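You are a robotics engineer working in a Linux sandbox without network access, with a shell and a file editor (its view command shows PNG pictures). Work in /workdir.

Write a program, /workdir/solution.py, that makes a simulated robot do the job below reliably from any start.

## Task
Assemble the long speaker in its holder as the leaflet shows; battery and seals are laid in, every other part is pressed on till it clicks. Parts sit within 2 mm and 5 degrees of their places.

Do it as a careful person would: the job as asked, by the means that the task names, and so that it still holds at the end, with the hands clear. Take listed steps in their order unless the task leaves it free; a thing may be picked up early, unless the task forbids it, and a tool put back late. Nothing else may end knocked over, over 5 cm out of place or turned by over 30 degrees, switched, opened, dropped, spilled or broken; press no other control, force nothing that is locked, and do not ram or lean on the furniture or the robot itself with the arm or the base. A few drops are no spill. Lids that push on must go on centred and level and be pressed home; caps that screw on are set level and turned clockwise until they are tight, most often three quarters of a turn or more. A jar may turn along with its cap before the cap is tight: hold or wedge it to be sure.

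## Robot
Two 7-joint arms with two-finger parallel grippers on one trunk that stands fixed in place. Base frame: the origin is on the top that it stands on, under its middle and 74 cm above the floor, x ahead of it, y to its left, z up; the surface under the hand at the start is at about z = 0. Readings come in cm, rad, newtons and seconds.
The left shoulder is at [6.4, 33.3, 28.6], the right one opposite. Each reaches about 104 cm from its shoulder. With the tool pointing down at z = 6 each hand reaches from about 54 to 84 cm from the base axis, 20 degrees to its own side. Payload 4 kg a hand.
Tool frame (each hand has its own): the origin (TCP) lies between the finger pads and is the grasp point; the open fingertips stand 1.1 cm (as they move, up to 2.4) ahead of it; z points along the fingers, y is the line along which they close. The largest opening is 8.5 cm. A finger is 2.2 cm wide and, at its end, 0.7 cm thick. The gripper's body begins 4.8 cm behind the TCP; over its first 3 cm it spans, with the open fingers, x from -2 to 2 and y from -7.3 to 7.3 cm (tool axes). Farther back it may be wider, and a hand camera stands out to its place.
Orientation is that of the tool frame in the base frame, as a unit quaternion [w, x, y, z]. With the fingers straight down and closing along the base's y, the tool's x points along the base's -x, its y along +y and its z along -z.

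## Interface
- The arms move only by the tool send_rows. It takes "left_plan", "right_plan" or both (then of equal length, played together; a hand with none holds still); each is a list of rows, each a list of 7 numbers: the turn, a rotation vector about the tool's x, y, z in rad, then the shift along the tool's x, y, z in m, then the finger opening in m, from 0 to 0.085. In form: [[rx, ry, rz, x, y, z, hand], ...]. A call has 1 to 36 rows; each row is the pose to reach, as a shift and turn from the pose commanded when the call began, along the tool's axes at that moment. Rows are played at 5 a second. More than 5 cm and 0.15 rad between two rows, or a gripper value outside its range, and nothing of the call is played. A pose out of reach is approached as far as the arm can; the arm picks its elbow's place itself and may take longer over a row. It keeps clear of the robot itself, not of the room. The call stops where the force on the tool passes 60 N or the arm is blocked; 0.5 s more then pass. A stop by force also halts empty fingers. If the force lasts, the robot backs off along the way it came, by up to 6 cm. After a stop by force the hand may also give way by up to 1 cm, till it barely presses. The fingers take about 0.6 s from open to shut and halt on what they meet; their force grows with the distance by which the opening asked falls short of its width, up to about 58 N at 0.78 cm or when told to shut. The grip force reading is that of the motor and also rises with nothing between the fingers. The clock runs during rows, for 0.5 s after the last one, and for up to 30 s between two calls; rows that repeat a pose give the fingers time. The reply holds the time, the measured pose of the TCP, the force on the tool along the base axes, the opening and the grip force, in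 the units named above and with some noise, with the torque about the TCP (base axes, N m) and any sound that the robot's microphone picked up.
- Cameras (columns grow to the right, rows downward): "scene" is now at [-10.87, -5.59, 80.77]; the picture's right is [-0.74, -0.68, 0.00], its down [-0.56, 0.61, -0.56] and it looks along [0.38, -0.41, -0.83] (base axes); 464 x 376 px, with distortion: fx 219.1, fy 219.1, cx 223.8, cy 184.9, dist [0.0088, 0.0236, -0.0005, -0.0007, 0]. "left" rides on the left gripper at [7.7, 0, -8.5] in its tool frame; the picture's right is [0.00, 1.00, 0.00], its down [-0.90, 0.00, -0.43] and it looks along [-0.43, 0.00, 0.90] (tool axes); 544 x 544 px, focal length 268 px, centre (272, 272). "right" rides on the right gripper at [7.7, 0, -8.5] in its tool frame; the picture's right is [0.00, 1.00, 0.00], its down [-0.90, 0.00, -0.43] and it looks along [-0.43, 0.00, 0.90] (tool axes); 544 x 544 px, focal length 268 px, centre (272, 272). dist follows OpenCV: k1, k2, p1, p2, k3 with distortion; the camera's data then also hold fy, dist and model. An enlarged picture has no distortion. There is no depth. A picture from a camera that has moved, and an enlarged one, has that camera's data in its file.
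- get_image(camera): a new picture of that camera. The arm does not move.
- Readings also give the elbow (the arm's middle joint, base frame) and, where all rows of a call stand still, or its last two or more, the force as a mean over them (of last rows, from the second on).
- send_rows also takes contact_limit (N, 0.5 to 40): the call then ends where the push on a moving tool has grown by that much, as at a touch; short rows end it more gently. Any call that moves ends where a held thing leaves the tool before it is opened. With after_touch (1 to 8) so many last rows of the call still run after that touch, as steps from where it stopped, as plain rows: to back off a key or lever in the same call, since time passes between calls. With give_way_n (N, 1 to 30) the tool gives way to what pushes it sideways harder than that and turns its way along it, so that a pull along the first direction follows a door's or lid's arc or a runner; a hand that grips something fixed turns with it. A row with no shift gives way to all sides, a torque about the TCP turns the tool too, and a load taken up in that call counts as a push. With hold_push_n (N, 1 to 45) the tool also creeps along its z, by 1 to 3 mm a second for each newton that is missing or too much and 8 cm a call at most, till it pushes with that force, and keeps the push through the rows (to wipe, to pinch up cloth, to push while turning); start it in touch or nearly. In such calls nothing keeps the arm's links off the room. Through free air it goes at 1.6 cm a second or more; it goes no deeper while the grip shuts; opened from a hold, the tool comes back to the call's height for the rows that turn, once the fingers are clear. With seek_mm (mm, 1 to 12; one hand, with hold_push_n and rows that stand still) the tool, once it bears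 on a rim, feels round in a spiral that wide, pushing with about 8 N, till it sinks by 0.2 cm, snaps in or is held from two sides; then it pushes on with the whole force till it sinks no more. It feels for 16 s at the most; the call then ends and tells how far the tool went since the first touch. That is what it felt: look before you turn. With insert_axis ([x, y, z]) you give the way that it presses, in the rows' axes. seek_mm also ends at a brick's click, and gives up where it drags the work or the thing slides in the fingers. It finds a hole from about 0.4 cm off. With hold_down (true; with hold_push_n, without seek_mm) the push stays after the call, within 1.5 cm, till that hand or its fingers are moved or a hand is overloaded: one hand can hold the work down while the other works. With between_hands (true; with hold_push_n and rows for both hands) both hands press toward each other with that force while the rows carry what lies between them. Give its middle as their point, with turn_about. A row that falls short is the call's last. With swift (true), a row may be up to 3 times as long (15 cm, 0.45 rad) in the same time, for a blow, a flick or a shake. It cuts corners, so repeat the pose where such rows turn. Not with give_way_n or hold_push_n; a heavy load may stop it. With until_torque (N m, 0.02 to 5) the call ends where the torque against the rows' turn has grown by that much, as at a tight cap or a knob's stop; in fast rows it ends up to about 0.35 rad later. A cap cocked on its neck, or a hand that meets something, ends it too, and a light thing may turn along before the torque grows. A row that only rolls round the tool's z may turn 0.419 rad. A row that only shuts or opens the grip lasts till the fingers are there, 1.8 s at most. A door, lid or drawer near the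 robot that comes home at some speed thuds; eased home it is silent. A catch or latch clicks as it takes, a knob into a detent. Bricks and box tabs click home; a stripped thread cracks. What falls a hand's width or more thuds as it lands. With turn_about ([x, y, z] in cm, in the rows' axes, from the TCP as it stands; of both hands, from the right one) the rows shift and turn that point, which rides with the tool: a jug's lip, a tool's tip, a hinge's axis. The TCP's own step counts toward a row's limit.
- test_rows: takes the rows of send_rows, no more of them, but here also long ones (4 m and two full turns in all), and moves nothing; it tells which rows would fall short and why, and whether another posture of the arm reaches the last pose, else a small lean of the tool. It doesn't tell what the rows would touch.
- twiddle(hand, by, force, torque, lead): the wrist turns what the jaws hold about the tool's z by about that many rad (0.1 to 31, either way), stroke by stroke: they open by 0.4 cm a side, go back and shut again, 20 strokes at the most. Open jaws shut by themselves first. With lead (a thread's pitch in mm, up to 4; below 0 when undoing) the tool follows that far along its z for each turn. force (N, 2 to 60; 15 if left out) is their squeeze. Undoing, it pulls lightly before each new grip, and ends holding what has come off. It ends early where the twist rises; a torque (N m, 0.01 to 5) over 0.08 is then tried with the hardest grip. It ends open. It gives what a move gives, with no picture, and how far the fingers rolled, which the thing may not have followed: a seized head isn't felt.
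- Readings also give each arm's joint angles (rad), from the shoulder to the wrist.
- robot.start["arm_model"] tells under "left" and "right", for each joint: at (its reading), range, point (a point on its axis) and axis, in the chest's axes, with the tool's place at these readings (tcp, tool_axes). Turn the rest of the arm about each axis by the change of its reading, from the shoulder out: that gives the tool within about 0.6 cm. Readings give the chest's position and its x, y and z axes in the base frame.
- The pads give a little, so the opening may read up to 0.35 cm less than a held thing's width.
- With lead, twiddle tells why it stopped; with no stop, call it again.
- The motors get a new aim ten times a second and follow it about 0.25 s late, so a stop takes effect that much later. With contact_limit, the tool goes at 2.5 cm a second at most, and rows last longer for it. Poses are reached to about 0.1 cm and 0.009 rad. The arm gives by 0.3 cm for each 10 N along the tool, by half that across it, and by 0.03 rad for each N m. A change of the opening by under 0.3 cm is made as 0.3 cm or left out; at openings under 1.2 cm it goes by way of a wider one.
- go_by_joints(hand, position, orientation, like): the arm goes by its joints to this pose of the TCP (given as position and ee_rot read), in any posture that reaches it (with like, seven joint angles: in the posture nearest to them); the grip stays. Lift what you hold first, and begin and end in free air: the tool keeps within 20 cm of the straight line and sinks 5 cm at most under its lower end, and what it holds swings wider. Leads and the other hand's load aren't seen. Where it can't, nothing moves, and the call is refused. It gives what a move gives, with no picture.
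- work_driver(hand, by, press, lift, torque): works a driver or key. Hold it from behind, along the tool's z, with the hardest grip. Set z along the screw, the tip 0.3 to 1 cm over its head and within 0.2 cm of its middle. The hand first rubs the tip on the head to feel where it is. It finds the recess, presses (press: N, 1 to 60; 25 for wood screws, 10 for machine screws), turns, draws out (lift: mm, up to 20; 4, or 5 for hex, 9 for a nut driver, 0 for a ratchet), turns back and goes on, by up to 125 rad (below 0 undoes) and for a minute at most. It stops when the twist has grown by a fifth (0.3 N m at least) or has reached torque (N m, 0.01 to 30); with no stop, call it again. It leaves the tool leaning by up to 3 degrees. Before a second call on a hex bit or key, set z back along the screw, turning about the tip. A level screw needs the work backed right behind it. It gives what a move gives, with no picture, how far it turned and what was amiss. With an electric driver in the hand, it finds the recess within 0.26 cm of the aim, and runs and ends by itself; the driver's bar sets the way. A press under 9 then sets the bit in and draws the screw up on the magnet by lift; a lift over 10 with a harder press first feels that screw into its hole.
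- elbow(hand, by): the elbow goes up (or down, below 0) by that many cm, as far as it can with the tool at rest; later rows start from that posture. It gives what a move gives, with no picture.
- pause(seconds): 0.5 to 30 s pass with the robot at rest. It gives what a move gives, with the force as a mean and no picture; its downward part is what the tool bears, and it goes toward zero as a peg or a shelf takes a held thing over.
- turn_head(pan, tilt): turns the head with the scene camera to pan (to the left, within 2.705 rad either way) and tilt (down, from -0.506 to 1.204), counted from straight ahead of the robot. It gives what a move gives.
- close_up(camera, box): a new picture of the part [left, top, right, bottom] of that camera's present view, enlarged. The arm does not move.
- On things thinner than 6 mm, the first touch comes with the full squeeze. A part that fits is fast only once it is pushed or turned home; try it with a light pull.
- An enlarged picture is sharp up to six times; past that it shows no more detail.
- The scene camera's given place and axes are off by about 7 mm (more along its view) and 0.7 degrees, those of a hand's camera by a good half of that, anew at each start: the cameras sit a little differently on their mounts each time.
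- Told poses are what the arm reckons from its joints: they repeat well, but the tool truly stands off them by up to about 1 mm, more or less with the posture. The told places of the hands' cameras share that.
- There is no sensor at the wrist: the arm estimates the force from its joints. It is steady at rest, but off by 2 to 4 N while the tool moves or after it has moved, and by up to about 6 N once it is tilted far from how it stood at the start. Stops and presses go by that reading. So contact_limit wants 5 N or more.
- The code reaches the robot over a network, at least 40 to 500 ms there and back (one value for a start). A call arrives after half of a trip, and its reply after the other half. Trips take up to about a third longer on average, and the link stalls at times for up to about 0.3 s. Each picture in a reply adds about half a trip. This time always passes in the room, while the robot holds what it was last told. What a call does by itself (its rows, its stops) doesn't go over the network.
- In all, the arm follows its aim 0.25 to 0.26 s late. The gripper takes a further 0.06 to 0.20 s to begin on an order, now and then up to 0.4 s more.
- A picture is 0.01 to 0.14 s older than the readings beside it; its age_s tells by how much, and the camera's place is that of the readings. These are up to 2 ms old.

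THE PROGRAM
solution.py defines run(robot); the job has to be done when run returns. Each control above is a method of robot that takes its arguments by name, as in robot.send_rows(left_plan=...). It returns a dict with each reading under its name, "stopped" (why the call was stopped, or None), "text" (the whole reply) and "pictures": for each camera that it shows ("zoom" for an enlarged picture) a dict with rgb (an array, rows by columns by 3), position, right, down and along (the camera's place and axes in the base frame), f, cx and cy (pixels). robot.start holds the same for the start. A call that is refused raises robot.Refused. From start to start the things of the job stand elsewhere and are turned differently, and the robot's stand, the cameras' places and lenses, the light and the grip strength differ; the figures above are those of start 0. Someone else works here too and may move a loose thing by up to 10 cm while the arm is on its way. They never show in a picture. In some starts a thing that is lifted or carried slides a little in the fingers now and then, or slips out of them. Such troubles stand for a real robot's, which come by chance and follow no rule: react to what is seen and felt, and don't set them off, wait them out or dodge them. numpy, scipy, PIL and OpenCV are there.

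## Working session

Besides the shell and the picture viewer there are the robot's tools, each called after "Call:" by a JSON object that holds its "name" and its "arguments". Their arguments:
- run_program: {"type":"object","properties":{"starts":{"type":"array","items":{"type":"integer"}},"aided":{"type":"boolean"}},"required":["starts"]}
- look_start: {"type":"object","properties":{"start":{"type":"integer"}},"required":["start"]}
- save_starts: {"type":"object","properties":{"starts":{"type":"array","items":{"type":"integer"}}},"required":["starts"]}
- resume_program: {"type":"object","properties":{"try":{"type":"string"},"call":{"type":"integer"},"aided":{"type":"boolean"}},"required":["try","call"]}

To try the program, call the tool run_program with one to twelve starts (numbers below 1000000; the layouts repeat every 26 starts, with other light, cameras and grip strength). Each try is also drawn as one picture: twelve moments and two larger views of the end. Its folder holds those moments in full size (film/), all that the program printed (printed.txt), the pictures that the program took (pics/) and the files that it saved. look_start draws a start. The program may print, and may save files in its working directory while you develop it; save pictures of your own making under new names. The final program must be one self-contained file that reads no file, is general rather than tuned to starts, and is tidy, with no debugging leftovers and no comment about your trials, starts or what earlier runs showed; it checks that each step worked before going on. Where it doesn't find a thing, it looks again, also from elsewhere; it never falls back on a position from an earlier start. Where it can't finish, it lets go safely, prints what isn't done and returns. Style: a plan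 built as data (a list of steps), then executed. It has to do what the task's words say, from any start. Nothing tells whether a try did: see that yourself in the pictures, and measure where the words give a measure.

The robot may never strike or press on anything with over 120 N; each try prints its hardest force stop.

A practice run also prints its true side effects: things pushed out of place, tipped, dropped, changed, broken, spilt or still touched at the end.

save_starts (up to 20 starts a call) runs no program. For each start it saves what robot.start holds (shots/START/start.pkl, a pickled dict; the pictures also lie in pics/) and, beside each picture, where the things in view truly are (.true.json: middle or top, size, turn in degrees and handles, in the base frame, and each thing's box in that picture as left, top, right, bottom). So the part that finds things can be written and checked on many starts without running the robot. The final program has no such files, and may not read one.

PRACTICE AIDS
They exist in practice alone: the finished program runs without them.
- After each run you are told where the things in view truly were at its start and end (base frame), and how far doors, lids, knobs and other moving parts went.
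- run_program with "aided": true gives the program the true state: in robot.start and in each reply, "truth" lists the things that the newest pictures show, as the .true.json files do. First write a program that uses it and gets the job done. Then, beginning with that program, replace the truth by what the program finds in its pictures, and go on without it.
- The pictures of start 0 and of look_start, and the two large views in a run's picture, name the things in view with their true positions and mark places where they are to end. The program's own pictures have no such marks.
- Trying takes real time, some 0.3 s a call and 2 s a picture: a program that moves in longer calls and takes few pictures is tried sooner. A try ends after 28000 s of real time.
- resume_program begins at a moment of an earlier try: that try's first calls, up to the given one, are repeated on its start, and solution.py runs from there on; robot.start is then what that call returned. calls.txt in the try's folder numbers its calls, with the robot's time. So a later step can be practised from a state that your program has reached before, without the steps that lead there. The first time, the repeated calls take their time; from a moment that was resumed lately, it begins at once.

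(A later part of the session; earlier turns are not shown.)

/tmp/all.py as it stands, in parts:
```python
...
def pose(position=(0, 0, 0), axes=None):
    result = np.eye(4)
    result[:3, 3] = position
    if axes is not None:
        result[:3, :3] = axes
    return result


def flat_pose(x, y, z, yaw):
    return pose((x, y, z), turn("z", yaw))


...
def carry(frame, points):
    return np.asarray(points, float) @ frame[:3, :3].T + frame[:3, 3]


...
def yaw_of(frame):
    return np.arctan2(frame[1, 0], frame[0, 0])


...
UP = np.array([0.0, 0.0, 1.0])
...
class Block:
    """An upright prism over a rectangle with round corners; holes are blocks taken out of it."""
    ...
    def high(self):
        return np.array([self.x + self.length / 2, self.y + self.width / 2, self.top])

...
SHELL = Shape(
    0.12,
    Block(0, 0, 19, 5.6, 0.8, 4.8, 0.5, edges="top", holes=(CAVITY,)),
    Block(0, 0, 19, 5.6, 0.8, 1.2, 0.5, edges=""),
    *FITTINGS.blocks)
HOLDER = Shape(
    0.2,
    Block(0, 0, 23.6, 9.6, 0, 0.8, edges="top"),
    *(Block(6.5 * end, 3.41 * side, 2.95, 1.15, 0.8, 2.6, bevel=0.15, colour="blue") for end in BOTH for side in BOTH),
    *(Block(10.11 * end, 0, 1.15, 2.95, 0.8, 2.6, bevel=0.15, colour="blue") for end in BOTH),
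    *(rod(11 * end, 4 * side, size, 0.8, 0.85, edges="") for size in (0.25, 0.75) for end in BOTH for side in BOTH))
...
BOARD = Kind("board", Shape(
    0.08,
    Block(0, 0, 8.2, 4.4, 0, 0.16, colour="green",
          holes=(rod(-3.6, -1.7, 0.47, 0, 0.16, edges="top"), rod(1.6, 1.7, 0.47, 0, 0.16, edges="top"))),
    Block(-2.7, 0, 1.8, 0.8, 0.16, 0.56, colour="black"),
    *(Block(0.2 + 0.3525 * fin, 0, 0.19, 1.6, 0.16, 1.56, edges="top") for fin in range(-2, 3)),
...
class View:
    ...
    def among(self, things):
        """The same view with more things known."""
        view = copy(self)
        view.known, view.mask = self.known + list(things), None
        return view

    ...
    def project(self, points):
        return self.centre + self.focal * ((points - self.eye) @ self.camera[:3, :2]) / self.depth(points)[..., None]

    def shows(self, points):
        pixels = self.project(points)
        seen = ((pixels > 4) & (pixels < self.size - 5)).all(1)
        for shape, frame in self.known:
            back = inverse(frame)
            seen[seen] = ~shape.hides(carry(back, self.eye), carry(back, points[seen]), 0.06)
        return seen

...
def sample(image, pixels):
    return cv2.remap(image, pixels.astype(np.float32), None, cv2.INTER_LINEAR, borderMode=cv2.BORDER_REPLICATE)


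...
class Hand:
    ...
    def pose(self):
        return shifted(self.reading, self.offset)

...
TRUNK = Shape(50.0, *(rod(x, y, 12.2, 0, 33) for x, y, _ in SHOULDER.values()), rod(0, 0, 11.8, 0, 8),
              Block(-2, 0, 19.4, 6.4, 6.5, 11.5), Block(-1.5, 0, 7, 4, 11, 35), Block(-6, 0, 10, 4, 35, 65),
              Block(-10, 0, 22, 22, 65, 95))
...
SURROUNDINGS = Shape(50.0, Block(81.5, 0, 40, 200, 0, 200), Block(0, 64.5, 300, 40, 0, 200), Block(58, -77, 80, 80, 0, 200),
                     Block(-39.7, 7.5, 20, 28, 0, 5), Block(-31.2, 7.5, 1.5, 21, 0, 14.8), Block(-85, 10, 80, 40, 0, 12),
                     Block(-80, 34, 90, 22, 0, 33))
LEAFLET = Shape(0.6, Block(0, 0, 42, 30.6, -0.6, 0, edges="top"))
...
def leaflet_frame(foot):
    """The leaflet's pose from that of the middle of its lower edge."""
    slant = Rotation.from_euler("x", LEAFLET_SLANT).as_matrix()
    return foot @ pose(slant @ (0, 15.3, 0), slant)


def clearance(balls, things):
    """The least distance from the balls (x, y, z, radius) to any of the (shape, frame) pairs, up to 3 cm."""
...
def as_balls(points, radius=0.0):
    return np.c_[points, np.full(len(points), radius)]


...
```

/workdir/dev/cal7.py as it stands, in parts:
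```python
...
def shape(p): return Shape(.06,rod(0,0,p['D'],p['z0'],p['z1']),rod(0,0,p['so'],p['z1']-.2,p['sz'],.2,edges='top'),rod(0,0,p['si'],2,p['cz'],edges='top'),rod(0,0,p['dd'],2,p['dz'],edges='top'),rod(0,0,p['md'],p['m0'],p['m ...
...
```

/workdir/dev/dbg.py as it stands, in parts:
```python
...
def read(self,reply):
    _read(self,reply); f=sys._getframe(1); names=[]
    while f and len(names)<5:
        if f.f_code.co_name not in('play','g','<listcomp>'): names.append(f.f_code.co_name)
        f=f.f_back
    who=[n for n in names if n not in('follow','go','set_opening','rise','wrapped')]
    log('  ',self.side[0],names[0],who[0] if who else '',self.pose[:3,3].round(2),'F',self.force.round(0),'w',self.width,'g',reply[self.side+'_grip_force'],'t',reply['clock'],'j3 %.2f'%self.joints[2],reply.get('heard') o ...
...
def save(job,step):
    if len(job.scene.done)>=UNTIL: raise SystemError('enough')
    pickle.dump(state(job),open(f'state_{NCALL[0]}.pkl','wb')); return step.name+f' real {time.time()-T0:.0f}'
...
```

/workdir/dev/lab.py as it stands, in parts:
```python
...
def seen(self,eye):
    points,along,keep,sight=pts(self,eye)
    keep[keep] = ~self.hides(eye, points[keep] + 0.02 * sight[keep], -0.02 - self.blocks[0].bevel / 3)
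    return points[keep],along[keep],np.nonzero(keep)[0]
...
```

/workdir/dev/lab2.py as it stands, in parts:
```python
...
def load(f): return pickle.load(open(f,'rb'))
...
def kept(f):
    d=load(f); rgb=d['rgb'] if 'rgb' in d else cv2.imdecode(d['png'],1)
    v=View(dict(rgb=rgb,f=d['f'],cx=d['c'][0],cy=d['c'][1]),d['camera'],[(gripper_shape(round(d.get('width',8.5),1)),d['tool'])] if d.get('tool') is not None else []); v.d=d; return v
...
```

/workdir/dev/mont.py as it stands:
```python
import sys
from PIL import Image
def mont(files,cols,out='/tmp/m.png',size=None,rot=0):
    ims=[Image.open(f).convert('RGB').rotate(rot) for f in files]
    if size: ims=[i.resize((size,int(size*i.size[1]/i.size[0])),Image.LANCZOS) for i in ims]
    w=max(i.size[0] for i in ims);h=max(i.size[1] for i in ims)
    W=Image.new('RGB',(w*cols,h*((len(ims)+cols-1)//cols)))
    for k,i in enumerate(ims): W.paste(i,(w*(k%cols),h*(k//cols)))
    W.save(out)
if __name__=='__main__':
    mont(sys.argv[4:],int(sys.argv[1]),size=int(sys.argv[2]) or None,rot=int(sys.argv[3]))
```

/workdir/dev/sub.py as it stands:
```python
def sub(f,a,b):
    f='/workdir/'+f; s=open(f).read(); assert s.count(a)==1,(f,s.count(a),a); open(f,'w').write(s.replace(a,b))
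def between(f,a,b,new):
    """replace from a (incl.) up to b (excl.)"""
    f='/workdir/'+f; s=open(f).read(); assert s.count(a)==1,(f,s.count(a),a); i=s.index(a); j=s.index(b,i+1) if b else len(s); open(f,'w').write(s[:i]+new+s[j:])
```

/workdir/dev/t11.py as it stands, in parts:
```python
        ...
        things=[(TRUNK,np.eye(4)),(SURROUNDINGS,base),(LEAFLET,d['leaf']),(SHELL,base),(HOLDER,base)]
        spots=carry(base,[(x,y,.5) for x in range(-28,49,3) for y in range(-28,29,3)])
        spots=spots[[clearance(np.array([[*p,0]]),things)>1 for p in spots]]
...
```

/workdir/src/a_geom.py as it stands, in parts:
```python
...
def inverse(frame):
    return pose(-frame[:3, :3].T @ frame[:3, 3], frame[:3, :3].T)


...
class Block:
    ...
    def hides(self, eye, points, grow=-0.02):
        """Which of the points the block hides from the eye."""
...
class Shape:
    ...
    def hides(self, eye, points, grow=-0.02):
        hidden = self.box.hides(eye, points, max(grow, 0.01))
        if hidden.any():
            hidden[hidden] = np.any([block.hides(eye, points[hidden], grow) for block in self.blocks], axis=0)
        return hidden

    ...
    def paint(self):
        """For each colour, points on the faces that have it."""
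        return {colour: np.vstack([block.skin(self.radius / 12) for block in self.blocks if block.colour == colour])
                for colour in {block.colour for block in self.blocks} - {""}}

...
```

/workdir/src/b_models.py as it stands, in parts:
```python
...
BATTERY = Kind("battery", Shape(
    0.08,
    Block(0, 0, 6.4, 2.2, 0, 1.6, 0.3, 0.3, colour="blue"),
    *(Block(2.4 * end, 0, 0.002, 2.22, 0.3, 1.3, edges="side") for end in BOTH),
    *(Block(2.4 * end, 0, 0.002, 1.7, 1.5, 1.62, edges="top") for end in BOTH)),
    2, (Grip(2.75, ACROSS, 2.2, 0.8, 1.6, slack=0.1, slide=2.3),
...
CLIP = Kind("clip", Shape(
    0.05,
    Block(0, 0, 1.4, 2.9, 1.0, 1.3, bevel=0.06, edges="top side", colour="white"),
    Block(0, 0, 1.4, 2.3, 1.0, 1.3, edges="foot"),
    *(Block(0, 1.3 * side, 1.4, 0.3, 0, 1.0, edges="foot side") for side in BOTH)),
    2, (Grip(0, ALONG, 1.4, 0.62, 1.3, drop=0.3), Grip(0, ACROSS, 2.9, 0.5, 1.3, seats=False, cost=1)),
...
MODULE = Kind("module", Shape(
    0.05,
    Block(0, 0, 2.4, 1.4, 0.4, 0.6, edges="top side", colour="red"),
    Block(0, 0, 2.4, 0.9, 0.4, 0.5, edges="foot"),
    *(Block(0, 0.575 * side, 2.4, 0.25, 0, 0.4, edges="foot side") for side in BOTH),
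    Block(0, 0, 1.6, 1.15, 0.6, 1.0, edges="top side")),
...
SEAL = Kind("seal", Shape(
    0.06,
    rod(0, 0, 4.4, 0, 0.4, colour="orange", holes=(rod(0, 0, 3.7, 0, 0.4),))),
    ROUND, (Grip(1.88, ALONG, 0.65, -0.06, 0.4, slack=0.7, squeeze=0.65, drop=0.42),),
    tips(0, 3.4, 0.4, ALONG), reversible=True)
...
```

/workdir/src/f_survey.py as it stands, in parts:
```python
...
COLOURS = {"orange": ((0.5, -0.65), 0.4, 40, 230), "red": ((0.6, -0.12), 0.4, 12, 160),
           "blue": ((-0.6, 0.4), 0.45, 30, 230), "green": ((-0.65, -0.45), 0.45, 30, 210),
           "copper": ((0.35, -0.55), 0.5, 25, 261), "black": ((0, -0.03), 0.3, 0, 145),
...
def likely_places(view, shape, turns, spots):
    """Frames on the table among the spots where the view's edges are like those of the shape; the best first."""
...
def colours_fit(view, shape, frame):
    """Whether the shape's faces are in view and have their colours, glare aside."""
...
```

```bash
cd /workdir && nproc && cat dev/lab2.py | head -30; sed -i 's/\[(x,y,.5) for x in range(-28,49,3)/[(x,y,0) for x in range(-28,49,3)/' dev/t11.py; (OMP_NUM_THREADS=1 timeout 500 python dev/t11.py 0 > /tmp/t11_0.txt 2>&1 &  OMP_NUM_THREADS=1 timeout 500 python dev/t11.py 1 > /tmp/t11_1.txt 2>&1; wait); cat /tmp/t11_0.txt /tmp/t11_1.txt | cut -c1-200
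```

```text
2
import sys,pickle,glob,json,os,time
sys.path.insert(0,'/workdir/dev')
for _f in sorted(glob.glob('/workdir/src/*.py')): exec(compile(open(_f).read(),_f,'exec'))
from PIL import Image
from mont import mont
np.set_printoptions(precision=3,suppress=True,linewidth=200)
def kname(k): return k.name.replace(' ','_')
BYNAME={**{k.name:k for k in KINDS},**{kname(k):k for k in KINDS}}
def load(f): return pickle.load(open(f,'rb'))
def overlay(v,objs,name,gamma=.7,scale=1):
    im=(255*(v.rgb/255.)**gamma).astype(np.uint8); im=cv2.resize(im,None,fx=scale,fy=scale,interpolation=cv2.INTER_CUBIC)
    for sh,T in objs:
        for u in (v.edges(sh,T)[1]+.5)*scale-.5: cv2.circle(im,(int(u[0]*16),int(u[1]*16)),12,(255,0,255),-1,cv2.LINE_AA,4)
    Image.fromarray(im).save(name); return name
def kept(f):
    d=load(f); rgb=d['rgb'] if 'rgb' in d else cv2.imdecode(d['png'],1)
    v=View(dict(rgb=rgb,f=d['f'],cx=d['c'][0],cy=d['c'][1]),d['camera'],[(gripper_shape(round(d.get('width',8.5),1)),d['tool'])] if d.get('tool') is not None else []); v.d=d; return v
def scene_of(d):
    s=Scene(); s.loose=[Part(BYNAME[k],f) for k,f in d["loose"] if k in BYNAME]; s.done=tuple(PLAN[:d['done']]); s.shell=d['shell']; s.bench=d['bench']
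    if s.bench is not None: s.furniture+=[(SURROUNDINGS,s.bench)]+[(LEAFLET,f) for f in d['leaf']]
    return s
def ray(v,u): return v.camera[:3,:3]@np.r_[(np.array(u)-v.centre)/v.focal,1]
def ground(v,u,z=0): r=ray(v,u); return v.eye+r*(z-v.eye[2])/r[2]
def tri(*vu):
    A=0;b=0
    for v,u in vu: r=unit(ray(v,u)); M=np.eye(3)-np.outer(r,r); A=A+M; b=b+M@v.eye
    return np.linalg.solve(A,b)
0/v0 14 gril 81,X25,X24,X21 | baff 69,X44,X29,X23,X21 | boar X39,X35,X30,X26,X23,X21,MISS | batt 79,X30,x24 | seal 70,MISS | driv 78,73 | bass 66,X31,X25,X20 | modu 71 | butt 82,X25,X23 | knob 72,X59,
0/v1 16 gril 81,X21,X20 | baff 66,X46,X24,X21 | boar 72,X45,X26,X24,X22,X20 | batt 81,x23 | seal 82,75 | driv 71,71 | bass 72,X26,X22 | modu 58 | butt 79,X25 | knob 80,X25,X22 | clip X31,X29,X28,X23,X
0/v2 12 gril 81 | baff 65,X45,X21 | boar X23,X21,X20 | batt MISS | seal 82,80 | driv 74,72 | bass 67,X31,X30,X21,X21 | modu 76 | butt 80,X45,X35 | knob X51,X48,X27,X25,X20 | clip X30,X27,x26,X22,X22,M
21/v0 15 gril 82,X28 | baff 64,X49,X30,X25,X22 | boar X29,X26,X22,X21 | batt 79 | seal 84,78 | driv 80,79 | bass 78,X58,X41,X39 | modu 77,x50 | butt 84 | knob 74,X48,X40,X36,X32,X29 | clip 73,X48,X41,
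21/v1 15 gril 79,X45,X22 | baff 68,X49,X23,X20 | boar 76,X36,X27 | batt 82,x27 | seal 86,84 | driv 81 | bass X49,X40,X37,X22 | modu x65,MISS | butt 83 | knob 65,X54,X27,X27,X20 | clip 81,X54,X53,X34
21/v2 13 gril X21 | baff 48,X40,X26,X25,X20 | boar 72,X21,X20 | batt 82 | seal 85,84 | driv 78 | bass X31,X30 | modu 72 | butt 84,x42,x37 | knob 74,x37,X20 | clip 80,X21
7/v0 13 gril 77,X23,X23 | baff 70,X47,X27,X26,X26,X23 | boar X32,X29,X24,X23,MISS | batt 69,X25 | seal 66 | driv 76 | bass 77,X34,X25 | modu 59 | butt 82,x42 | knob 70,X57,x43,X43,X21 | clip 79,X60,X3
7/v1 13 gril 82,X39,X24 | baff 67,X48,X30,X29,X25,X25 | boar X28,X26,X25,X25,X24,X23,MISS | batt 75,X37,X32,x27 | seal 81,79 | driv 73,72 | bass 74,X33,X29,X24 | modu 76 | butt 85,X33,X24,X23 | knob 7
7/v2 7 gril 82,X32 | baff 70,X34,X26,X22,X20 | boar X25,X22 | batt  | seal 82 | driv 77 | bass  | modu  | butt 74 | knob 69,X45,x44,X27,X24,X22 | clip 68,X32,x25,X24,x22
16/v0 17 gril 80,X35,X29,X22 | baff 63,X52,X28,X28,X27,X20 | boar X31,X25,X21,X21,X20,MISS | batt 79,X31 | seal 82,75 | driv 74,73,X34,X33,X25,X24 | bass 65,X48,X42,X27 | modu 62 | butt 85,X30 | knob 
16/v1 17 gril 53,X24,X22 | baff 65,X53,X30,X26,X25,X21 | boar X30,X24,X23,X21,MISS | batt 78,X29 | seal 82,46 | driv 77,72,X25,X25,X23,X23 | bass 74,X32,X29,X27,X22 | modu 72 | butt 80 | knob X45,X43,
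16/v2 11 gril 44 | baff 69,X49,X25,X24,X24,X23 | boar 76 | batt 71 | seal  | driv  | bass 70 | modu 72 | butt 84 | knob X38,X35,X34,X30,X25 | clip 79,X27,X22
24/v0 14 gril 77,X56,X28 | baff 71,X45,X33,X27,X27,X25 | boar 71,X42,X29,X23 | batt  | seal 77 | driv 74 | bass 75,X33,X32 | modu 77 | butt 82,x48 | knob X60,X33,X31,X26,X25,X22 | clip 69,X41,X34,x31,
24/v1 16 gril 83,X37 | baff 72,X54,X45,X38,X37,X27 | boar X36,X34,X33,X31,X27,X23,MISS | batt 80,x43 | seal 84,82 | driv 76,74 | bass 72,X53,X36,X32,X28,X25 | modu 80 | butt 81,X29 | knob 77,X75,X58,X
24/v2 16 gril 85,X30 | baff 69,X44,X29,X26,X22,X21 | boar 78,X32,X27,X25,X25,X25 | batt 75,X34 | seal 83,81 | driv 73,72 | bass 60,X34,X26,X25,X24 | modu 69 | butt 85 | knob 81,X45,X45,X38,X29 | clip 
```

```bash
cd /workdir && grep -n "def colours_fit" -A22 src_v1/f_survey.py; cat > /tmp/q.py <<'EOF'
exec(open('/workdir/dev/lab2.py').read())
for r,vn in (('0','v0'),('21','v0'),('7','v0'),('7','v1'),('16','v0'),('16','v1'),('24','v1'),('0','v2')):
    d=load(f'runs/033_start{r}/truth.pkl'); base=d['base']
    if r in('24','7'): d['leaf']=leaflet_frame(flat_pose(*((52.9,-50) if '24' in r else (62.6,-53.4)),0,-np.pi/2)@pose((0,-9.65,0)))
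    things=[(TRUNK,np.eye(4)),(SURROUNDINGS,base),(LEAFLET,d['leaf']),(SHELL,base),(HOLDER,base)]
    v=kept(f'runs/033_start{r}/{vn}.pkl').among(things)
    x=[x for x in d['truth'] if x['name']=='circuit board' and x['centre'][1]<60][0]
    spots=carry(base,[(a,y,0) for a in range(-28,49,3) for y in range(-28,29,3)]); sp=spots[v.shows(spots)]
    L=likely_places(v,BOARD.shape,1,sp); e=[np.linalg.norm(f[:2,3]-x['centre'][:2]) for f in L]
    k=int(np.argmin(e)); f=L[k]
    print(r,vn,'rank',k,'err %.2f'%e[k],round(np.degrees(yaw_of(f))),x['yaw'],'clear',clearance(as_balls(carry(f,[BOARD.shape.high[2]*UP])),v.known),colours_fit(v,BOARD.shape,f),v.shows(np.array([x['centre']])), v.project(f[:3,3]))
EOF
python /tmp/q.py
```

```text
61:def colours_fit(view, shape, frame):
62-    """Whether the shape's top faces are in view and have their colours."""
63-    eye = carry(inverse(frame), view.eye)
64-    for colour, points in shape.paint.items():
65-        points = carry(frame, points[~shape.hides(eye, points)])
66-        seen = view.shows(points)
67-        if seen.sum() <= 0.4 * len(seen):
68-            return False
69-        red, green, blue = np.median(sample(view.rgb, view.project(points[None, seen]))[0], axis=0) + 5
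70-        hue, leeway, darkest, brightest = COLOURS[colour]
71-        tint = np.log([red / green, blue / green])
72-        off = np.linalg.norm(tint - np.outer(np.linspace(1, 2, 9), hue), axis=1).min()
73-        if off > leeway or not darkest < green < brightest:
74-            return False
75-    return True
76-
77-
78-def sightings(view, shape, turns, spots):
79-    """Fits of the shape to unknown things that the view shows lying among the spots; the best borne out first."""
80-    summit, frames = np.array([[0, 0, shape.high[2], 0]]), []
81-    for level in set(spots[:, 2]):
82-        likely = (frame for frame in likely_places(view, shape, turns, spots[spots[:, 2] == level])
83-                  if clearance(placed(frame, summit), view.known) > 0.25 and colours_fit(view, shape, frame))
0 v0 rank 0 err 0.09 -95 -94.0 clear 3.0 False [ True] [444.797 280.109]
21 v0 rank 89 err 1.65 180 -52.0 clear 3.0 False [False] [  1.02  478.103]
7 v0 rank 0 err 0.13 -175 -176.0 clear 3.0 False [ True] [561.388 470.45 ]
7 v1 rank 0 err 0.19 -175 -176.0 clear 3.0 False [ True] [982.291 512.242]
16 v0 rank 3 err 0.29 -155 -152.0 clear 3.0 False [ True] [249.588 641.07 ]
16 v1 rank 0 err 0.16 -155 -152.0 clear 3.0 False [ True] [563.697 534.371]
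24 v1 rank 0 err 0.15 -15 -17.0 clear 3.0 False [ True] [711.049 785.253]
0 v2 rank 125 err 4.51 90 -94.0 clear 3.0 False [False] [819.504 657.557]
```

```bash
cd /workdir && cat >> /tmp/q.py <<'EOF'
    eye = carry(inverse(f), v.eye)
    for colour, points in BOARD.shape.paint.items():
        points = carry(f, points[~BOARD.shape.hides(eye, points)]); seen=v.shows(points)
        if seen.any(): print('   ',colour,len(points),seen.sum(),np.percentile(sample(v.rgb, v.project(points[None, seen]))[0],[20,50,80],axis=0).tolist())
    u=v.project(f[:3,3]).astype(int); Image.fromarray(v.rgb[max(u[1]-80,0):u[1]+80,max(u[0]-80,0):u[0]+80]).resize((320,320)).save(f'/tmp/b_{r}{vn}.png')
EOF
python /tmp/q.py; grep -n "paint" -B1 -A8 src_v1/a_geom.py | head -50; grep -n "colour" src_v1/b_models.py
```

```text
0 v0 rank 0 err 0.09 -95 -94.0 clear 3.0 False [ True] [444.797 280.109]
    green 509 509 [[41.0, 84.0, 51.0], [52.0, 95.0, 61.0], [69.0, 106.0, 72.0]]
    black 53 53 [[42.0, 56.4, 42.4], [46.0, 69.0, 50.0], [51.0, 75.0, 53.0]]
21 v0 rank 89 err 1.65 180 -52.0 clear 3.0 False [False] [  1.02  478.103]
    green 446 212 [[27.0, 52.0, 33.0], [44.0, 65.5, 50.0], [47.0, 69.0, 53.80000000000001]]
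7 v0 rank 0 err 0.13 -175 -176.0 clear 3.0 False [ True] [561.388 470.45 ]
    green 487 487 [[65.0, 105.2, 71.0], [80.0, 128.0, 88.0], [94.0, 142.0, 100.0]]
    black 53 53 [[68.0, 89.4, 70.0], [73.0, 97.0, 75.0], [78.6, 111.0, 82.0]]
7 v1 rank 0 err 0.19 -175 -176.0 clear 3.0 False [ True] [982.291 512.242]
    green 414 414 [[38.0, 92.60000000000001, 55.0], [49.0, 111.0, 65.0], [63.400000000000034, 128.0, 77.40000000000003]]
    black 44 44 [[30.2, 52.2, 38.0], [45.5, 71.0, 51.0], [55.0, 113.6, 63.0]]
16 v0 rank 3 err 0.29 -155 -152.0 clear 3.0 False [ True] [249.588 641.07 ]
    green 441 339 [[62.0, 99.60000000000001, 68.0], [72.0, 121.0, 81.0], [88.0, 133.0, 90.40000000000003]]
    black 45 45 [[25.000000000000004, 58.400000000000006, 31.000000000000004], [66.0, 89.0, 69.0], [73.0, 114.60000000000001, 80.0]]
16 v1 rank 0 err 0.16 -155 -152.0 clear 3.0 False [ True] [563.697 534.371]
    green 473 473 [[70.0, 108.0, 75.0], [79.0, 120.0, 83.0], [113.60000000000002, 146.0, 112.60000000000002]]
    black 44 44 [[58.0, 78.6, 61.6], [69.5, 87.0, 70.0], [75.0, 103.8, 77.0]]
24 v1 rank 0 err 0.15 -15 -17.0 clear 3.0 False [ True] [711.049 785.253]
    green 408 408 [[31.0, 79.80000000000001, 48.0], [42.5, 102.0, 63.0], [55.0, 115.0, 72.0]]
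    black 45 45 [[23.8, 58.0, 40.400000000000006], [40.0, 68.0, 53.0], [49.0, 112.0, 64.2]]
0 v2 rank 125 err 4.51 90 -94.0 clear 3.0 False [False] [819.504 657.557]
    green 442 273 [[61.0, 87.4, 65.0], [65.0, 95.0, 71.0], [70.0, 98.0, 74.0]]
    black 44 44 [[67.0, 95.0, 72.0], [69.0, 96.0, 73.0], [70.0, 97.0, 73.4]]
219-    @cached_property
220:    def paint(self):
221-        """For each colour, points just over the top of its blocks."""
222:        share, paint = np.stack(np.meshgrid(*[np.linspace(-0.5, 0.5, 21)] * 3), axis=-1).reshape(-1, 3), {}
223-        for block in (block for block in self.blocks if block.colour):
224-            points = block.middle + share * (block.length, block.width, block.top - block.foot)
225-            points = carry(self.lie, points[block.outside(points) < -0.08])
226-            top = points[points[:, 2] > points[:, 2].max() - 0.01]
227-            top[:, 2] = block.bounds(self.lie)[1][2] + 0.01
228:            paint[block.colour] = np.vstack([top, *paint.get(block.colour, ())])
229:        return paint
230-
231-    def edges_seen(self, eye):
232-        """Points and directions of the edges that an eye (in the shape's frame) sees."""
233-        core, first, second = self.samples[:, :3], self.samples[:, 3:6], self.samples[:, 6:9]
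234-        radius = self.samples[:, 9]
235-        sight, along, middle = unit(eye - core), np.cross(first, second), unit(first + second)
236-        faces = ((first * sight).sum(1) > 0).astype(int) + ((second * sight).sum(1) > 0)
237-        grazing = unit(np.cross(along, sight))
88:    *(Block(6.5 * end, 3.41 * side, 2.95, 1.15, 0.8, 2.6, bevel=0.15, colour="blue") for end in BOTH for side in BOTH),
89:    *(Block(10.11 * end, 0, 1.15, 2.95, 0.8, 2.6, bevel=0.15, colour="blue") for end in BOTH))
95:    Block(0, 0, 6.4, 2.2, 0, 1.6, 0.3, 0.3, colour="blue"),
105:    Block(0, 0, 1.4, 2.9, 1.0, 1.3, bevel=0.06, edges="top side", colour="white"),
114:    Block(0, 0, 8.2, 4.4, 0, 0.16, colour="green",
116:    Block(-2.7, 0, 1.8, 0.8, 0.16, 0.56, colour="black"),
127:    Block(0, 0, 2.4, 1.4, 0.4, 0.6, edges="top side", colour="red"),
137:    Block(0, 0, 19, 5.6, 0.6, 1.0, 0.5, colour="black",
148:    rod(0, 0, 4.4, 0, 0.4, colour="orange", holes=(rod(0, 0, 3.7, 0, 0.4),))),
153:    rod(0, 0, 4.4, 1.87, 2.37, colour="black"),
155:    rod(0, 0, 1.0, 2.37, 2.45, edges="", colour="copper"),
162:    rod(0, 0, 3.6, 0.5, 0.9, colour="black"),
167:BUTTON = Kind("button", Shape(0.04, rod(0, 0, 1.4, 0, 1.1, bevel=0.08, colour="orange")),
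170:KNOB = Kind("knob", Shape(0.05, rod(0, 0, 1.97, 0, 1.5, bevel=0.1, colour="black")),
175:    Block(0, 0, 15.2, 5.6, 0, 1.6, 0.5, colour="white", holes=(Block(0, 0, 14.36, 4.76, 1.5, 1.6, edges="top"),)),
176:    Block(0, 0, 14.36, 4.76, 1.3, 1.5, edges="", colour="black")),
```

```bash
cd /workdir && python - <<'EOF'
import sys; sys.path.insert(0,'dev')
from sub import *
sub('src/b_models.py','Block(-2.7, 0, 1.8, 0.8, 0.16, 0.56, colour="black"),','Block(-2.7, 0, 1.8, 0.8, 0.16, 0.56),')
EOF
cat /tmp/t11_0.txt /tmp/t11_1.txt | awk -F'|' '{split($1,a," "); printf "%s:", a[1]; for(i=1;i<=NF;i++) if ($i ~ /MISS/) printf " [%s]", $i; print ""}'; cat > /tmp/q2.py <<'EOF'
exec(open('/workdir/dev/lab2.py').read())
for r,vn,name,kind in (('0','v0','white battery clip',CLIP),('0','v1','white battery clip',CLIP),('0','v2','white battery clip',CLIP),('0','v0','orange seal',SEAL),('0','v2','battery pack',BATTERY),('21','v1','red wireless module',MODULE)):
    d=load(f'runs/033_start{r}/truth.pkl'); base=d['base']
    things=[(TRUNK,np.eye(4)),(SURROUNDINGS,base),(LEAFLET,d['leaf']),(SHELL,base),(HOLDER,base)]
    v=kept(f'runs/033_start{r}/{vn}.pkl').among(things)
    for x in [x for x in d['truth'] if x['name']==name and x['centre'][1]<60]:
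        f=flat_pose(*x['centre'][:2],0,np.radians(x['yaw']))
        print(r,vn,name,colours_fit(v,kind.shape,f),v.project(f[:3,3]))
        u=v.project(f[:3,3]).astype(int); Image.fromarray(v.rgb[max(u[1]-60,0):u[1]+60,max(u[0]-60,0):u[0]+60]).resize((300,300)).save(f'/tmp/c_{r}{vn}{name[:3]}{u[0]}.png')
EOF
rm -f /tmp/c_*; python /tmp/q2.py; python dev/mont.py 4 250 0 /tmp/c_*.png
```

```text
0/v0: [ boar X39,X35,X30,X26,X23,X21,MISS ] [ seal 70,MISS ]
0/v1:
0/v2: [ batt MISS ] [ clip X30,X27,x26,X22,X22,MISS]
21/v0:
21/v1: [ modu x65,MISS ]
21/v2:
7/v0: [ boar X32,X29,X24,X23,MISS ]
7/v1: [ boar X28,X26,X25,X25,X24,X23,MISS ]
7/v2:
16/v0: [ boar X31,X25,X21,X21,X20,MISS ]
16/v1: [ boar X30,X24,X23,X21,MISS ]
16/v2:
24/v0:
24/v1: [ boar X36,X34,X33,X31,X27,X23,MISS ]
24/v2: [ clip x35,X28,X26,X22,MISS]
0 v0 white battery clip True [454.344 611.062]
0 v1 white battery clip False [1214.33   295.944]
0 v2 white battery clip False [1074.92   412.541]
0 v0 orange seal True [1063.45   169.871]
0 v0 orange seal True [764.981 624.515]
0 v2 battery pack False [858.688 321.575]
21 v1 red wireless module True [435.873 631.87 ]
```

View /tmp/m.png

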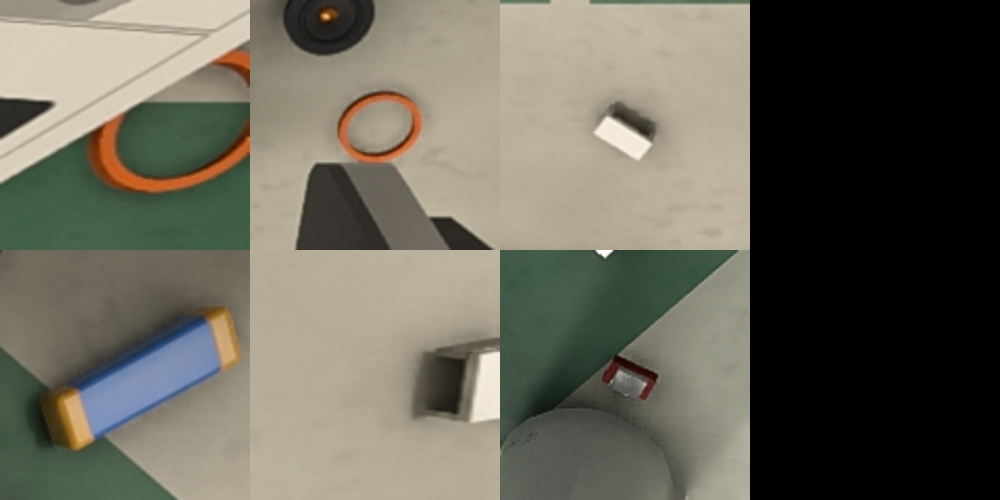

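```bash
cd /workdir && cat > /tmp/q2.py <<'EOF'
exec(open('/workdir/dev/lab2.py').read())
for r,vn,name,kind in (('0','v2','battery pack',BATTERY),):
    d=load(f'runs/033_start{r}/truth.pkl'); base=d['base']
    things=[(TRUNK,np.eye(4)),(SURROUNDINGS,base),(LEAFLET,d['leaf']),(SHELL,base),(HOLDER,base)]
    v=kept(f'runs/033_start{r}/{vn}.pkl').among(things)
    for x in [x for x in d['truth'] if x['name']==name and x['centre'][1]<60]:
        f=flat_pose(*x['centre'][:2],0,np.radians(x['yaw']))
        eye = carry(inverse(f), v.eye)
        for colour, points in kind.shape.paint.items():
            points = carry(f, points[~kind.shape.hides(eye, points)]); seen=v.shows(points)
            print('   ',colour,len(points),seen.sum(),np.percentile(sample(v.rgb, v.project(points[None, seen]))[0],[20,50,80],axis=0).tolist())
EOF
python /tmp/q2.py
```

```text
    blue 467 467 [[49.0, 55.0, 49.0], [92.0, 75.0, 81.0], [128.0, 140.8, 167.0]]
```

```bash
cd /workdir && python - <<'EOF'
import sys; sys.path.insert(0,'dev')
from sub import *
sub('src/f_survey.py','"blue": ((-0.6, 0.4), 0.45, 30, 230)','"blue": ((-0.45, 0.38), 0.42, 30, 230)')
EOF
(OMP_NUM_THREADS=1 timeout 500 python dev/t11.py 0 > /tmp/t11_0.txt 2>&1 &  OMP_NUM_THREADS=1 timeout 500 python dev/t11.py 1 > /tmp/t11_1.txt 2>&1; wait); cat /tmp/t11_0.txt /tmp/t11_1.txt | awk -F'|' '{split($1,a," "); printf "%s:", a[1]; for(i=1;i<=NF;i++) if ($i ~ /MISS/) printf " [%s]", $i; print ""}'; dev/build.sh dev/dbg.py
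```

```text
0/v0: [ seal 70,MISS ]
0/v1:
0/v2: [ clip X30,X27,x26,X22,X22,MISS]
21/v0:
21/v1: [ modu x65,MISS ]
21/v2:
7/v0:
7/v1:
7/v2:
16/v0:
16/v1:
16/v2:
24/v0:
24/v1:
24/v2: [ clip x35,X28,X26,X22,MISS]
2251 solution.py
```

Call:
{"name": "run_program", "arguments": {"starts": [39,40]}}

```text
start 39: the program ran to its end; ended at 1043 s after 497 calls; force stops 0; side effects: none; picture: runs/045_start39/film.png
truly, at the start (base frame, cm): battery pack middle [27.9, -30.3, 0.8], turned -101.0 degrees; orange seal middle [24.8, -95.3, 0.2], turned -151.0 degrees; orange seal middle [44.0, -90.2, 0.2], turned 64.0 degrees; circuit board middle [15.0, -46.7, 2.2], turned 40.0 degrees; red wireless module middle [34.6, -25.7, 0.5], turned 32.0 degrees; black baffle middle [45.5, -38.1, 0.9], turned -91.0 degrees; bar driver middle [40.1, -59.8, 1.3], turned -79.0 degrees; bar driver middle [31.0, -70.9, 1.3], turned 166.0 degrees; silver bass disc middle [43.6, -73.5, 0.8], turned 123.0 degrees; ribbed volume knob middle [16.1, -57.0, 0.8], turned -72.0 degrees; long grille middle [13.4, -67.2, 0.8], turned -139.0 degrees; header card middle [36.5, -18.8, 7.4], turned -180.0 degrees; short divider middle [43.6, -9.2, 2.1], turned -180.0 degrees; small red speaker middle [44.5, 0.0, 3.4], turned -86.0 degrees; long divider middle [36.5, -15.6, 2.1], turned -180.0 degrees; price card middle [30.0, -12.4, 2.4], turned -180.0 degrees
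truly, at the end (base frame, cm): battery pack middle [29.0, -45.0, 2.0], turned 90.0 degrees; red wireless module middle [29.1, -52.1, 2.5], turned 90.0 degrees; black baffle middle [29.0, -50.0, 5.1], turned -90.0 degrees; ribbed volume knob middle [30.1, -57.6, 6.2], turned -71.0 degrees; orange power button middle [27.5, -57.6, 6.0], turned -21.0 degrees; long grille middle [29.0, -48.1, 6.1], turned -90.0 degrees; long grey shell middle [29.0, -50.0, 2.8], turned -90.0 degrees
The speaker is assembled.
real 1127 calls 497

start 40: the program ran to its end; ended at 582 s after 190 calls; force stops 0; side effects: none; picture: runs/045_start40/film.png
truly, at the start (base frame, cm): battery pack middle [47.9, -35.3, 0.8], turned -130.0 degrees; orange seal middle [47.2, -75.6, 0.2], turned -100.0 degrees; orange seal middle [9.0, -66.9, 0.2], turned -8.0 degrees; white battery clip middle [20.7, -48.9, 0.7], turned 151.0 degrees; circuit board middle [17.8, -34.4, 2.2], turned -61.0 degrees; red wireless module middle [35.4, -17.4, 0.5], turned 107.0 degrees; black baffle middle [39.4, -33.8, 0.9], turned -82.0 degrees; bar driver middle [23.0, -55.4, 1.3], turned -101.0 degrees; bar driver middle [30.8, -74.3, 1.3], turned -137.0 degrees; silver bass disc middle [47.5, -50.0, 0.8], turned -55.0 degrees; ribbed volume knob middle [13.4, -46.8, 0.8], turned 170.0 degrees; orange power button middle [34.6, -80.3, 0.6], turned -168.0 degrees; long grille middle [35.7, -61.6, 0.8], turned -72.0 degrees; header card middle [36.5, -8.8, 7.4], turned -180.0 degrees; short divider middle [43.6, 0.8, 2.1], turned -180.0 degrees; long divider middle [36.5, -5.6, 2.1], turned -180.0 degrees
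truly, at the end (base frame, cm): battery pack middle [29.0, -35.0, 2.0], turned -90.0 degrees; orange seal middle [47.2, -75.6, 0.2], turned -100.0 degrees; orange seal middle [9.0, -66.9, 0.2], turned -8.0 degrees; white battery clip middle [29.0, -36.4, 2.6], turned -90.0 degrees; circuit board middle [25.6, -20.1, 2.2], turned -73.0 degrees; red wireless module middle [35.4, -17.4, 0.5], turned 107.0 degrees; black baffle middle [39.4, -33.8, 0.9], turned -82.0 degrees; bar driver middle [23.0, -55.4, 1.3], turned -101.0 degrees; bar driver middle [30.8, -74.3, 1.3], turned -137.0 degrees; silver bass disc middle [47.5, -50.0, 0.8], turned -55.0 degrees; ribbed volume knob middle [13.4, -46.8, 0.8], turned 170.0 degrees; long grille middle [35.7, -61.6, 0.8], turned -72.0 degrees; header card middle [36.5, -8.8, 7.4], turned -180.0 degrees; price card middle [30.0, -2.4, 2.4], turned -180.0 degrees; long divider middle [36.5, -5.6, 2.1], turned -180.0 degrees; long grey shell middle [29.0, -40.0, 2.8], turned -90.0 degrees
board: it is not between the fingers
 line 2074, in perform
    return self.install(step, self.recover(step, clicks) if attempt else None, clicks)
           ~~~~~~~~~~~~^^^^^^^^^^^^^^^^^^^^^^^^^^^^^^^^^^^^^^^^^^^^^^^^^^^^^^^^^^^^^^^
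  File "solution.py", line 2175, in wrapped
    try: return f(self,*a,**k)
                ~^^^^^^^^^^^^^
  File "solution.py", line 2018, in install
    part = part or self.put_in(step)
                   ~~~~~~~~~~~^^^^^^
  File "solution.py", line 1964, in put_in
    part = self.fetch(step)
  File "solution.py", line 1908, in fetch
    if self.inspect(way):
       ~~~~~~~~~~~~^^^^^
  File "solution.py", line 2175, in wrapped
    try: return f(self,*a,**k)
                ~^^^^^^^^^^^^^
  File "solution.py", line 1858, in inspect
    scene.decoys += [part.frame] * part.doubtful
                    ~~~~~~~~~~~~~^~~~~~~~~~~~~~~
TypeError: can't multiply sequence by non-int of type 'numpy.bool'

real 650 calls 190
```

```bash
cd /workdir && cat dev/lg.sh; grep -v "^\[[0-9]*\]    " runs/045_start40/log.txt | sed -n '/PERFORM board/,$p' | cut -c1-220; grep -n "" runs/045_start40/log.txt | sed -n '/PERFORM board/,$p' | grep "   [rl] " | head -40 | cut -c1-170
```

```text
#!/bin/bash
# lg.sh run [from] [to]: the log without plain moves
grep -v "^\[[0-9]*\]    [lr] \(swing_to\|follow swing\|follow glide\|follow wipe\|lift_elbow\).*j3 [-0-9.]*  $" /workdir/runs/$1*/log.txt | awk -v a=${2:-0} -v b=${3:-99999} -F'[][]' '$2>=a && $2<=b' | sed 's/stopped in row [0-9]* ([a-z]* hand): //; s/  */ /g' | cut -c1-${W:-160}
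[100] PERFORM board real 221
[100] INSTALL board
[100] choose took 2.8
[100] INSPECT board [ 17.8 -34.5   2.2] tilt 0 left lean -5 w 1.6 low 0.96 gcost 0.0 cost 9.2 close [ 0.49 -0.87  0.  ] -> spot [ 24.7 -20.1   0. ] tilt 0
[107] FIND 032_calibrate_fingers match 0.77 [ 0.131 -0.043 -0.002 -0.007 -0.001  0.   ] at [ 0.13 -0.04 -0.  ] 0
[107] FIND 033_calibrate_fingers match 0.78 [-0.002  0.    -0.005 -0.001 -0.001 -0.001] at [ 0.13 -0.04 -0.01] 0
[114] LOCATE 034_inspect_board match 0.74 [-0.019 -0.091  0.011  0.    -0.     0.003] at [ 17.71 -34.53   0.01] -61
[118] LAY_DOWN [ 24.7 -20.1   0. ] tilt 0
[123] choose took 0.9
[123] INSPECT board [ 24.8 -20.2   2.2] tilt 0 right lean -5 w 1.6 low 0.96 gcost 0.0 cost 3.7 close [ 0.26 -0.97  0.  ]
[135] LOCATE 035_inspect_board match 0.64 [ 0.063 -0.054 -0.014  0.    -0.001 -0.002] at [ 24.72 -20.25  -0.01] -75
[139] FIT  sight_held match 0.63 [ 0.03   0.03  -0.016  0.    -0.001  0.004]
[139] FIND 036_sight_held_board match 0.63 [ 0.031  0.023 -0.026 -0.001 -0.001  0.003] at [ 24.75 -20.27  -0.03] -75
[141] TROUBLE it is not between the fingers
[141] RECOVER 
[150] ROUND 037_round right [ 33. -33.  38.]
[150] FIND 038_align_shell match 0.67 [ 0.154  0.026  0.005  0.    -0.     0.   ] at [ 28.85 -40.25   0.  ] -90
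[151] IDENT 039_identify_board match 0.13 at [ 33.44 -11.56   7.82] up [0.1  0.99 0.06] tilt 87 12s
[152] IDENT 040_identify_board match 0.00 at [ 29.17 -33.57   6.74] up [ 0.97  0.14 -0.18] tilt 100 14s
[153] IDENT 041_identify_board match 0.00 at [ 30.13 -12.1    7.43] up [-0.35 -0.88  0.31] tilt 72 9s
[154] IDENT 042_identify_board match 0.00 at [ 29.18 -38.52   6.16] up [-0.78  0.6  -0.16] tilt 99 12s
[155] IDENT 043_identify_board match 0.00 at [ 54.59 -59.65   5.15] up [ 0.88  0.33 -0.35] tilt 111 9s
[162] ROUND 044_round right [ 16. -58.  38.]
[162] FIND 045_align_shell match 0.72 [-0.17   0.102 -0.001  0.    -0.     0.001] at [ 28.95 -40.08  -0.  ] -90
[163] IDENT 046_identify_board match 0.29 at [ 26.95 -13.23   5.38] up [-0.2   0.83  0.52] tilt 59 10s
[164] IDENT 047_identify_board match 0.00 at [ 28.63 -36.14   5.04] up [-0.21 -0.34 -0.91] tilt 156 14s
[165] IDENT 048_identify_board match 0.00 at [ 53.58 -55.45   5.54] up [-0.   -0.69  0.72] tilt 44 9s
[166] IDENT 049_identify_board match 0.00 at [ 44.28 -13.89   5.2 ] up [-0.71 -0.    0.71] tilt 45 11s
[167] IDENT 050_identify_board match 0.29 at [ 23.22 -74.17   2.57] up [-0.   -0.46 -0.89] tilt 153 9s
[174] ROUND 051_round right [ 28. -18.  38.]
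[174] FIND 052_align_shell match 0.65 [ 0.167 -0.027  0.005  0.    -0.    -0.   ] at [ 28.93 -40.25   0.01] -90
[175] IDENT 053_identify_board match 0.43 at [ 25.9  -19.66   4.74] up [-0.93  0.37  0.05] tilt 87 11s
[176] IDENT 054_identify_board match 0.00 at [31.55 -8.78 -2.85] up [ 0.   -0.55 -0.84] tilt 147 9s
[177] IDENT 055_identify_board match 0.00 at [26.41 -9.56  6.54] up [ 0.1   0.99 -0.03] tilt 92 5s
[178] IDENT 056_identify_board match 0.36 at [ 34.81 -55.     3.11] up [ 0. -1.  0.] tilt 90 10s
[179] IDENT 057_identify_board match 0.00 at [ 49.18 -10.22  -2.93] up [0.58 0.79 0.18] tilt 80 3s
[179] INSTALL board
[179] choose took 0.6
[179] INSPECT board [ 25.9 -19.7   4.7] tilt 87 left lean 0 w 3.0 low 0.05 gcost 6.2 cost 14.3 close [-0.29  0.96 -0.  ] -> spot [ 21.4 -20.1   1.5] tilt 19
[190] IDENT 058_identify_board match 0.13 at [ 25.88 -20.27   4.7 ] up [-0.93  0.37  0.05] tilt 87 6s
146:[101]    r follow swing [ 28.18 -36.53  13.16] F [3. 1. 0.] w 0.0 g 35.7 t 233.3 j3 0.01  
147:[102]    r swing_to swing_to [ 26.58 -51.62  24.51] F [ 2.  2. -2.] w 0.0 g 35.8 t 235.9 j3 -0.07  
148:[103]    r swing_to swing_to [ 13.07 -59.02  38.6 ] F [1. 0. 1.] w 0.0 g 35.8 t 238.4 j3 -0.05  
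149:[104]    r follow swing [ 13.25 -59.03  38.55] F [0. 0. 1.] w 0.0 g 35.7 t 239.9 j3 -0.04  
152:[108]    l follow swing [13.25 58.99 38.59] F [ 0. -0.  1.] w 4.07 g 0.1 t 244.8 j3 0.07  
153:[109]    l swing_to swing_to [46.9  54.06 43.23] F [0. 1. 2.] w 4.07 g 0.1 t 247.9 j3 0.01  
154:[110]    l swing_to swing_to [63.45 31.31 43.33] F [ 0. -0.  1.] w 4.07 g 0.0 t 251.1 j3 -0.01  
155:[111]    l swing_to swing_to [64.52 -1.79 42.45] F [-1.  0. -0.] w 4.07 g 0.0 t 253.7 j3 -0.01  
156:[112]    l swing_to swing_to [ 18.05 -34.65  12.55] F [0. 2. 2.] w 4.07 g 0.1 t 257.9 j3 -0.01  
157:[113]    l follow swing [ 18.03 -34.61   7.98] F [0. 0. 2.] w 4.07 g 0.0 t 259.6 j3 -0.01  
159:[115]    l follow take [ 18.   -34.62   7.4 ] F [ 0. -2.  2.] w 2.29 g 0.1 t 262.9 j3 -0.01  
160:[116]    l follow take [ 17.95 -34.66   3.53] F [1. 1. 2.] w 2.29 g 0.1 t 266.1 j3 -0.01  
161:[117]    l set_opening take [ 17.95 -34.7    3.58] F [0. 1. 4.] w 1.6 g 18.5 t 267.7 j3 -0.01  
162:[118]    l follow fetch [ 17.94 -34.68   5.06] F [ 1. -1. -1.] w 1.6 g 18.4 t 269.3 j3 -0.01  
164:[119]    l follow glide [ 24.84 -20.32   6.04] F [-0.  0.  3.] w 1.6 g 18.4 t 274.8 j3 -0.09  
165:[120]    l follow lay_down [ 24.89 -20.41   4.4 ] F [ 1. -0.  2.] w 1.6 g 18.2 t 276.6 j3 -0.09  
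166:[121]    l follow lay_down [ 24.94 -20.4    3.57] F [0. 0. 0.] w 1.6 g 17.9 t 279.8 j3 -0.09  stopped in row 10 (left hand): TOUCH
167:[122]    l set_opening lay_down [ 24.94 -20.4    3.57] F [0. 0. 0.] w 2.6 g 0.1 t 281.4 j3 -0.09  
168:[123]    l follow lay_down [ 24.93 -20.39   8.1 ] F [1. 0. 1.] w 2.6 g 0.1 t 283.5 j3 -0.09  
171:[124]    l follow swing [ 24.91 -20.41  12.58] F [1. 1. 1.] w 2.6 g 0.0 t 287.1 j3 -0.08  
172:[125]    l swing_to swing_to [ 36.9  -11.23  27.94] F [ 0. -1.  0.] w 2.6 g 0.1 t 289.2 j3 -0.01  
173:[126]    l swing_to swing_to [44.22 26.99 37.96] F [-0. -1.  1.] w 2.6 g 0.0 t 292.4 j3 0.07  
174:[127]    l swing_to swing_to [22.21 47.56 43.15] F [ 0. -1.  0.] w 2.6 g 0.0 t 295.4 j3 0.02  
175:[128]    l swing_to swing_to [13.23 58.97 38.56] F [1. 1. 1.] w 2.6 g 0.0 t 298.4 j3 0.05  
176:[129]    l follow swing [13.18 59.02 38.59] F [1. 0. 1.] w 2.6 g 0.1 t 299.8 j3 0.05  
177:[130]    r follow swing [ 13.25 -59.03  38.55] F [0. 1. 1.] w 4.16 g 0.0 t 301.6 j3 -0.04  
178:[131]    r swing_to swing_to [ 28.03 -50.36  29.44] F [ 3. -0. -0.] w 4.16 g 0.0 t 304.3 j3 0.25  
179:[132]    r swing_to swing_to [ 32.53 -34.02  20.96] F [ 1. -0.  0.] w 4.16 g 0.0 t 307.8 j3 0.01  
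180:[133]    r swing_to swing_to [ 24.78 -20.33  13.93] F [ 1. -0. -0.] w 4.16 g 0.1 t 310.5 j3 0.05  
181:[134]    r follow swing [ 24.9  -20.41   7.98] F [ 0.  0. -0.] w 4.16 g 0.0 t 312.2 j3 0.01  
183:[136]    r follow take [ 24.89 -20.43   7.35] F [0. 1. 0.] w 2.35 g 0.1 t 315.2 j3 0.02  
184:[137]    r follow take [ 24.9  -20.45   3.5 ] F [0. 2. 1.] w 2.35 g 0.1 t 318.3 j3 0.02  
185:[138]    r set_opening take [ 24.91 -20.45   3.51] F [0. 2. 1.] w 1.6 g 18.5 t 319.9 j3 0.02  
188:[140]    r follow fetch [ 24.92 -20.41   4.93] F [ 1.  2. -0.] w 1.6 g 18.3 t 322.9 j3 0.02  
189:[141]    r follow glide [ 25.07 -21.32   8.26] F [2. 2. 1.] w 1.11 g 0.1 t 324.7 j3 0.01  stopped in row 5 (right hand): the held thing left the tool
192:[142]    r set_opening free_hand [ 25.05 -21.34   8.25] F [2. 2. 1.] w 1.45 g 0.1 t 326.2 j3 0.01  
193:[143]    r follow free_hand [ 25.03 -21.32  12.81] F [ 0. -1. -1.] w 1.45 g 0.0 t 329.2 j3 0.01  
194:[144]    r follow swing [ 25.03 -21.32  12.79] F [ 0. -1. -1.] w 8.53 g 0.1 t 334.1 j3 0.01  
195:[145]    r swing_to swing_to [ 32.98 -32.99  37.97] F [ 1.  1. -1.] w 8.53 g 0.1 t 338.9 j3 -0.03  
196:[146]    r follow swing [ 32.98 -32.98  37.96] F [ 2.  1. -1.] w 8.53 g 0.1 t 340.3 j3 -0.04  
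```

```bash
cd /workdir/runs/045_start40 && python ../../dev/mont.py 3 520 0 037_round.jpg 051_round.jpg 053_identify_board.jpg 039_identify_board.jpg 046_identify_board.jpg 058_identify_board.jpg
```

```text
(no output)
```

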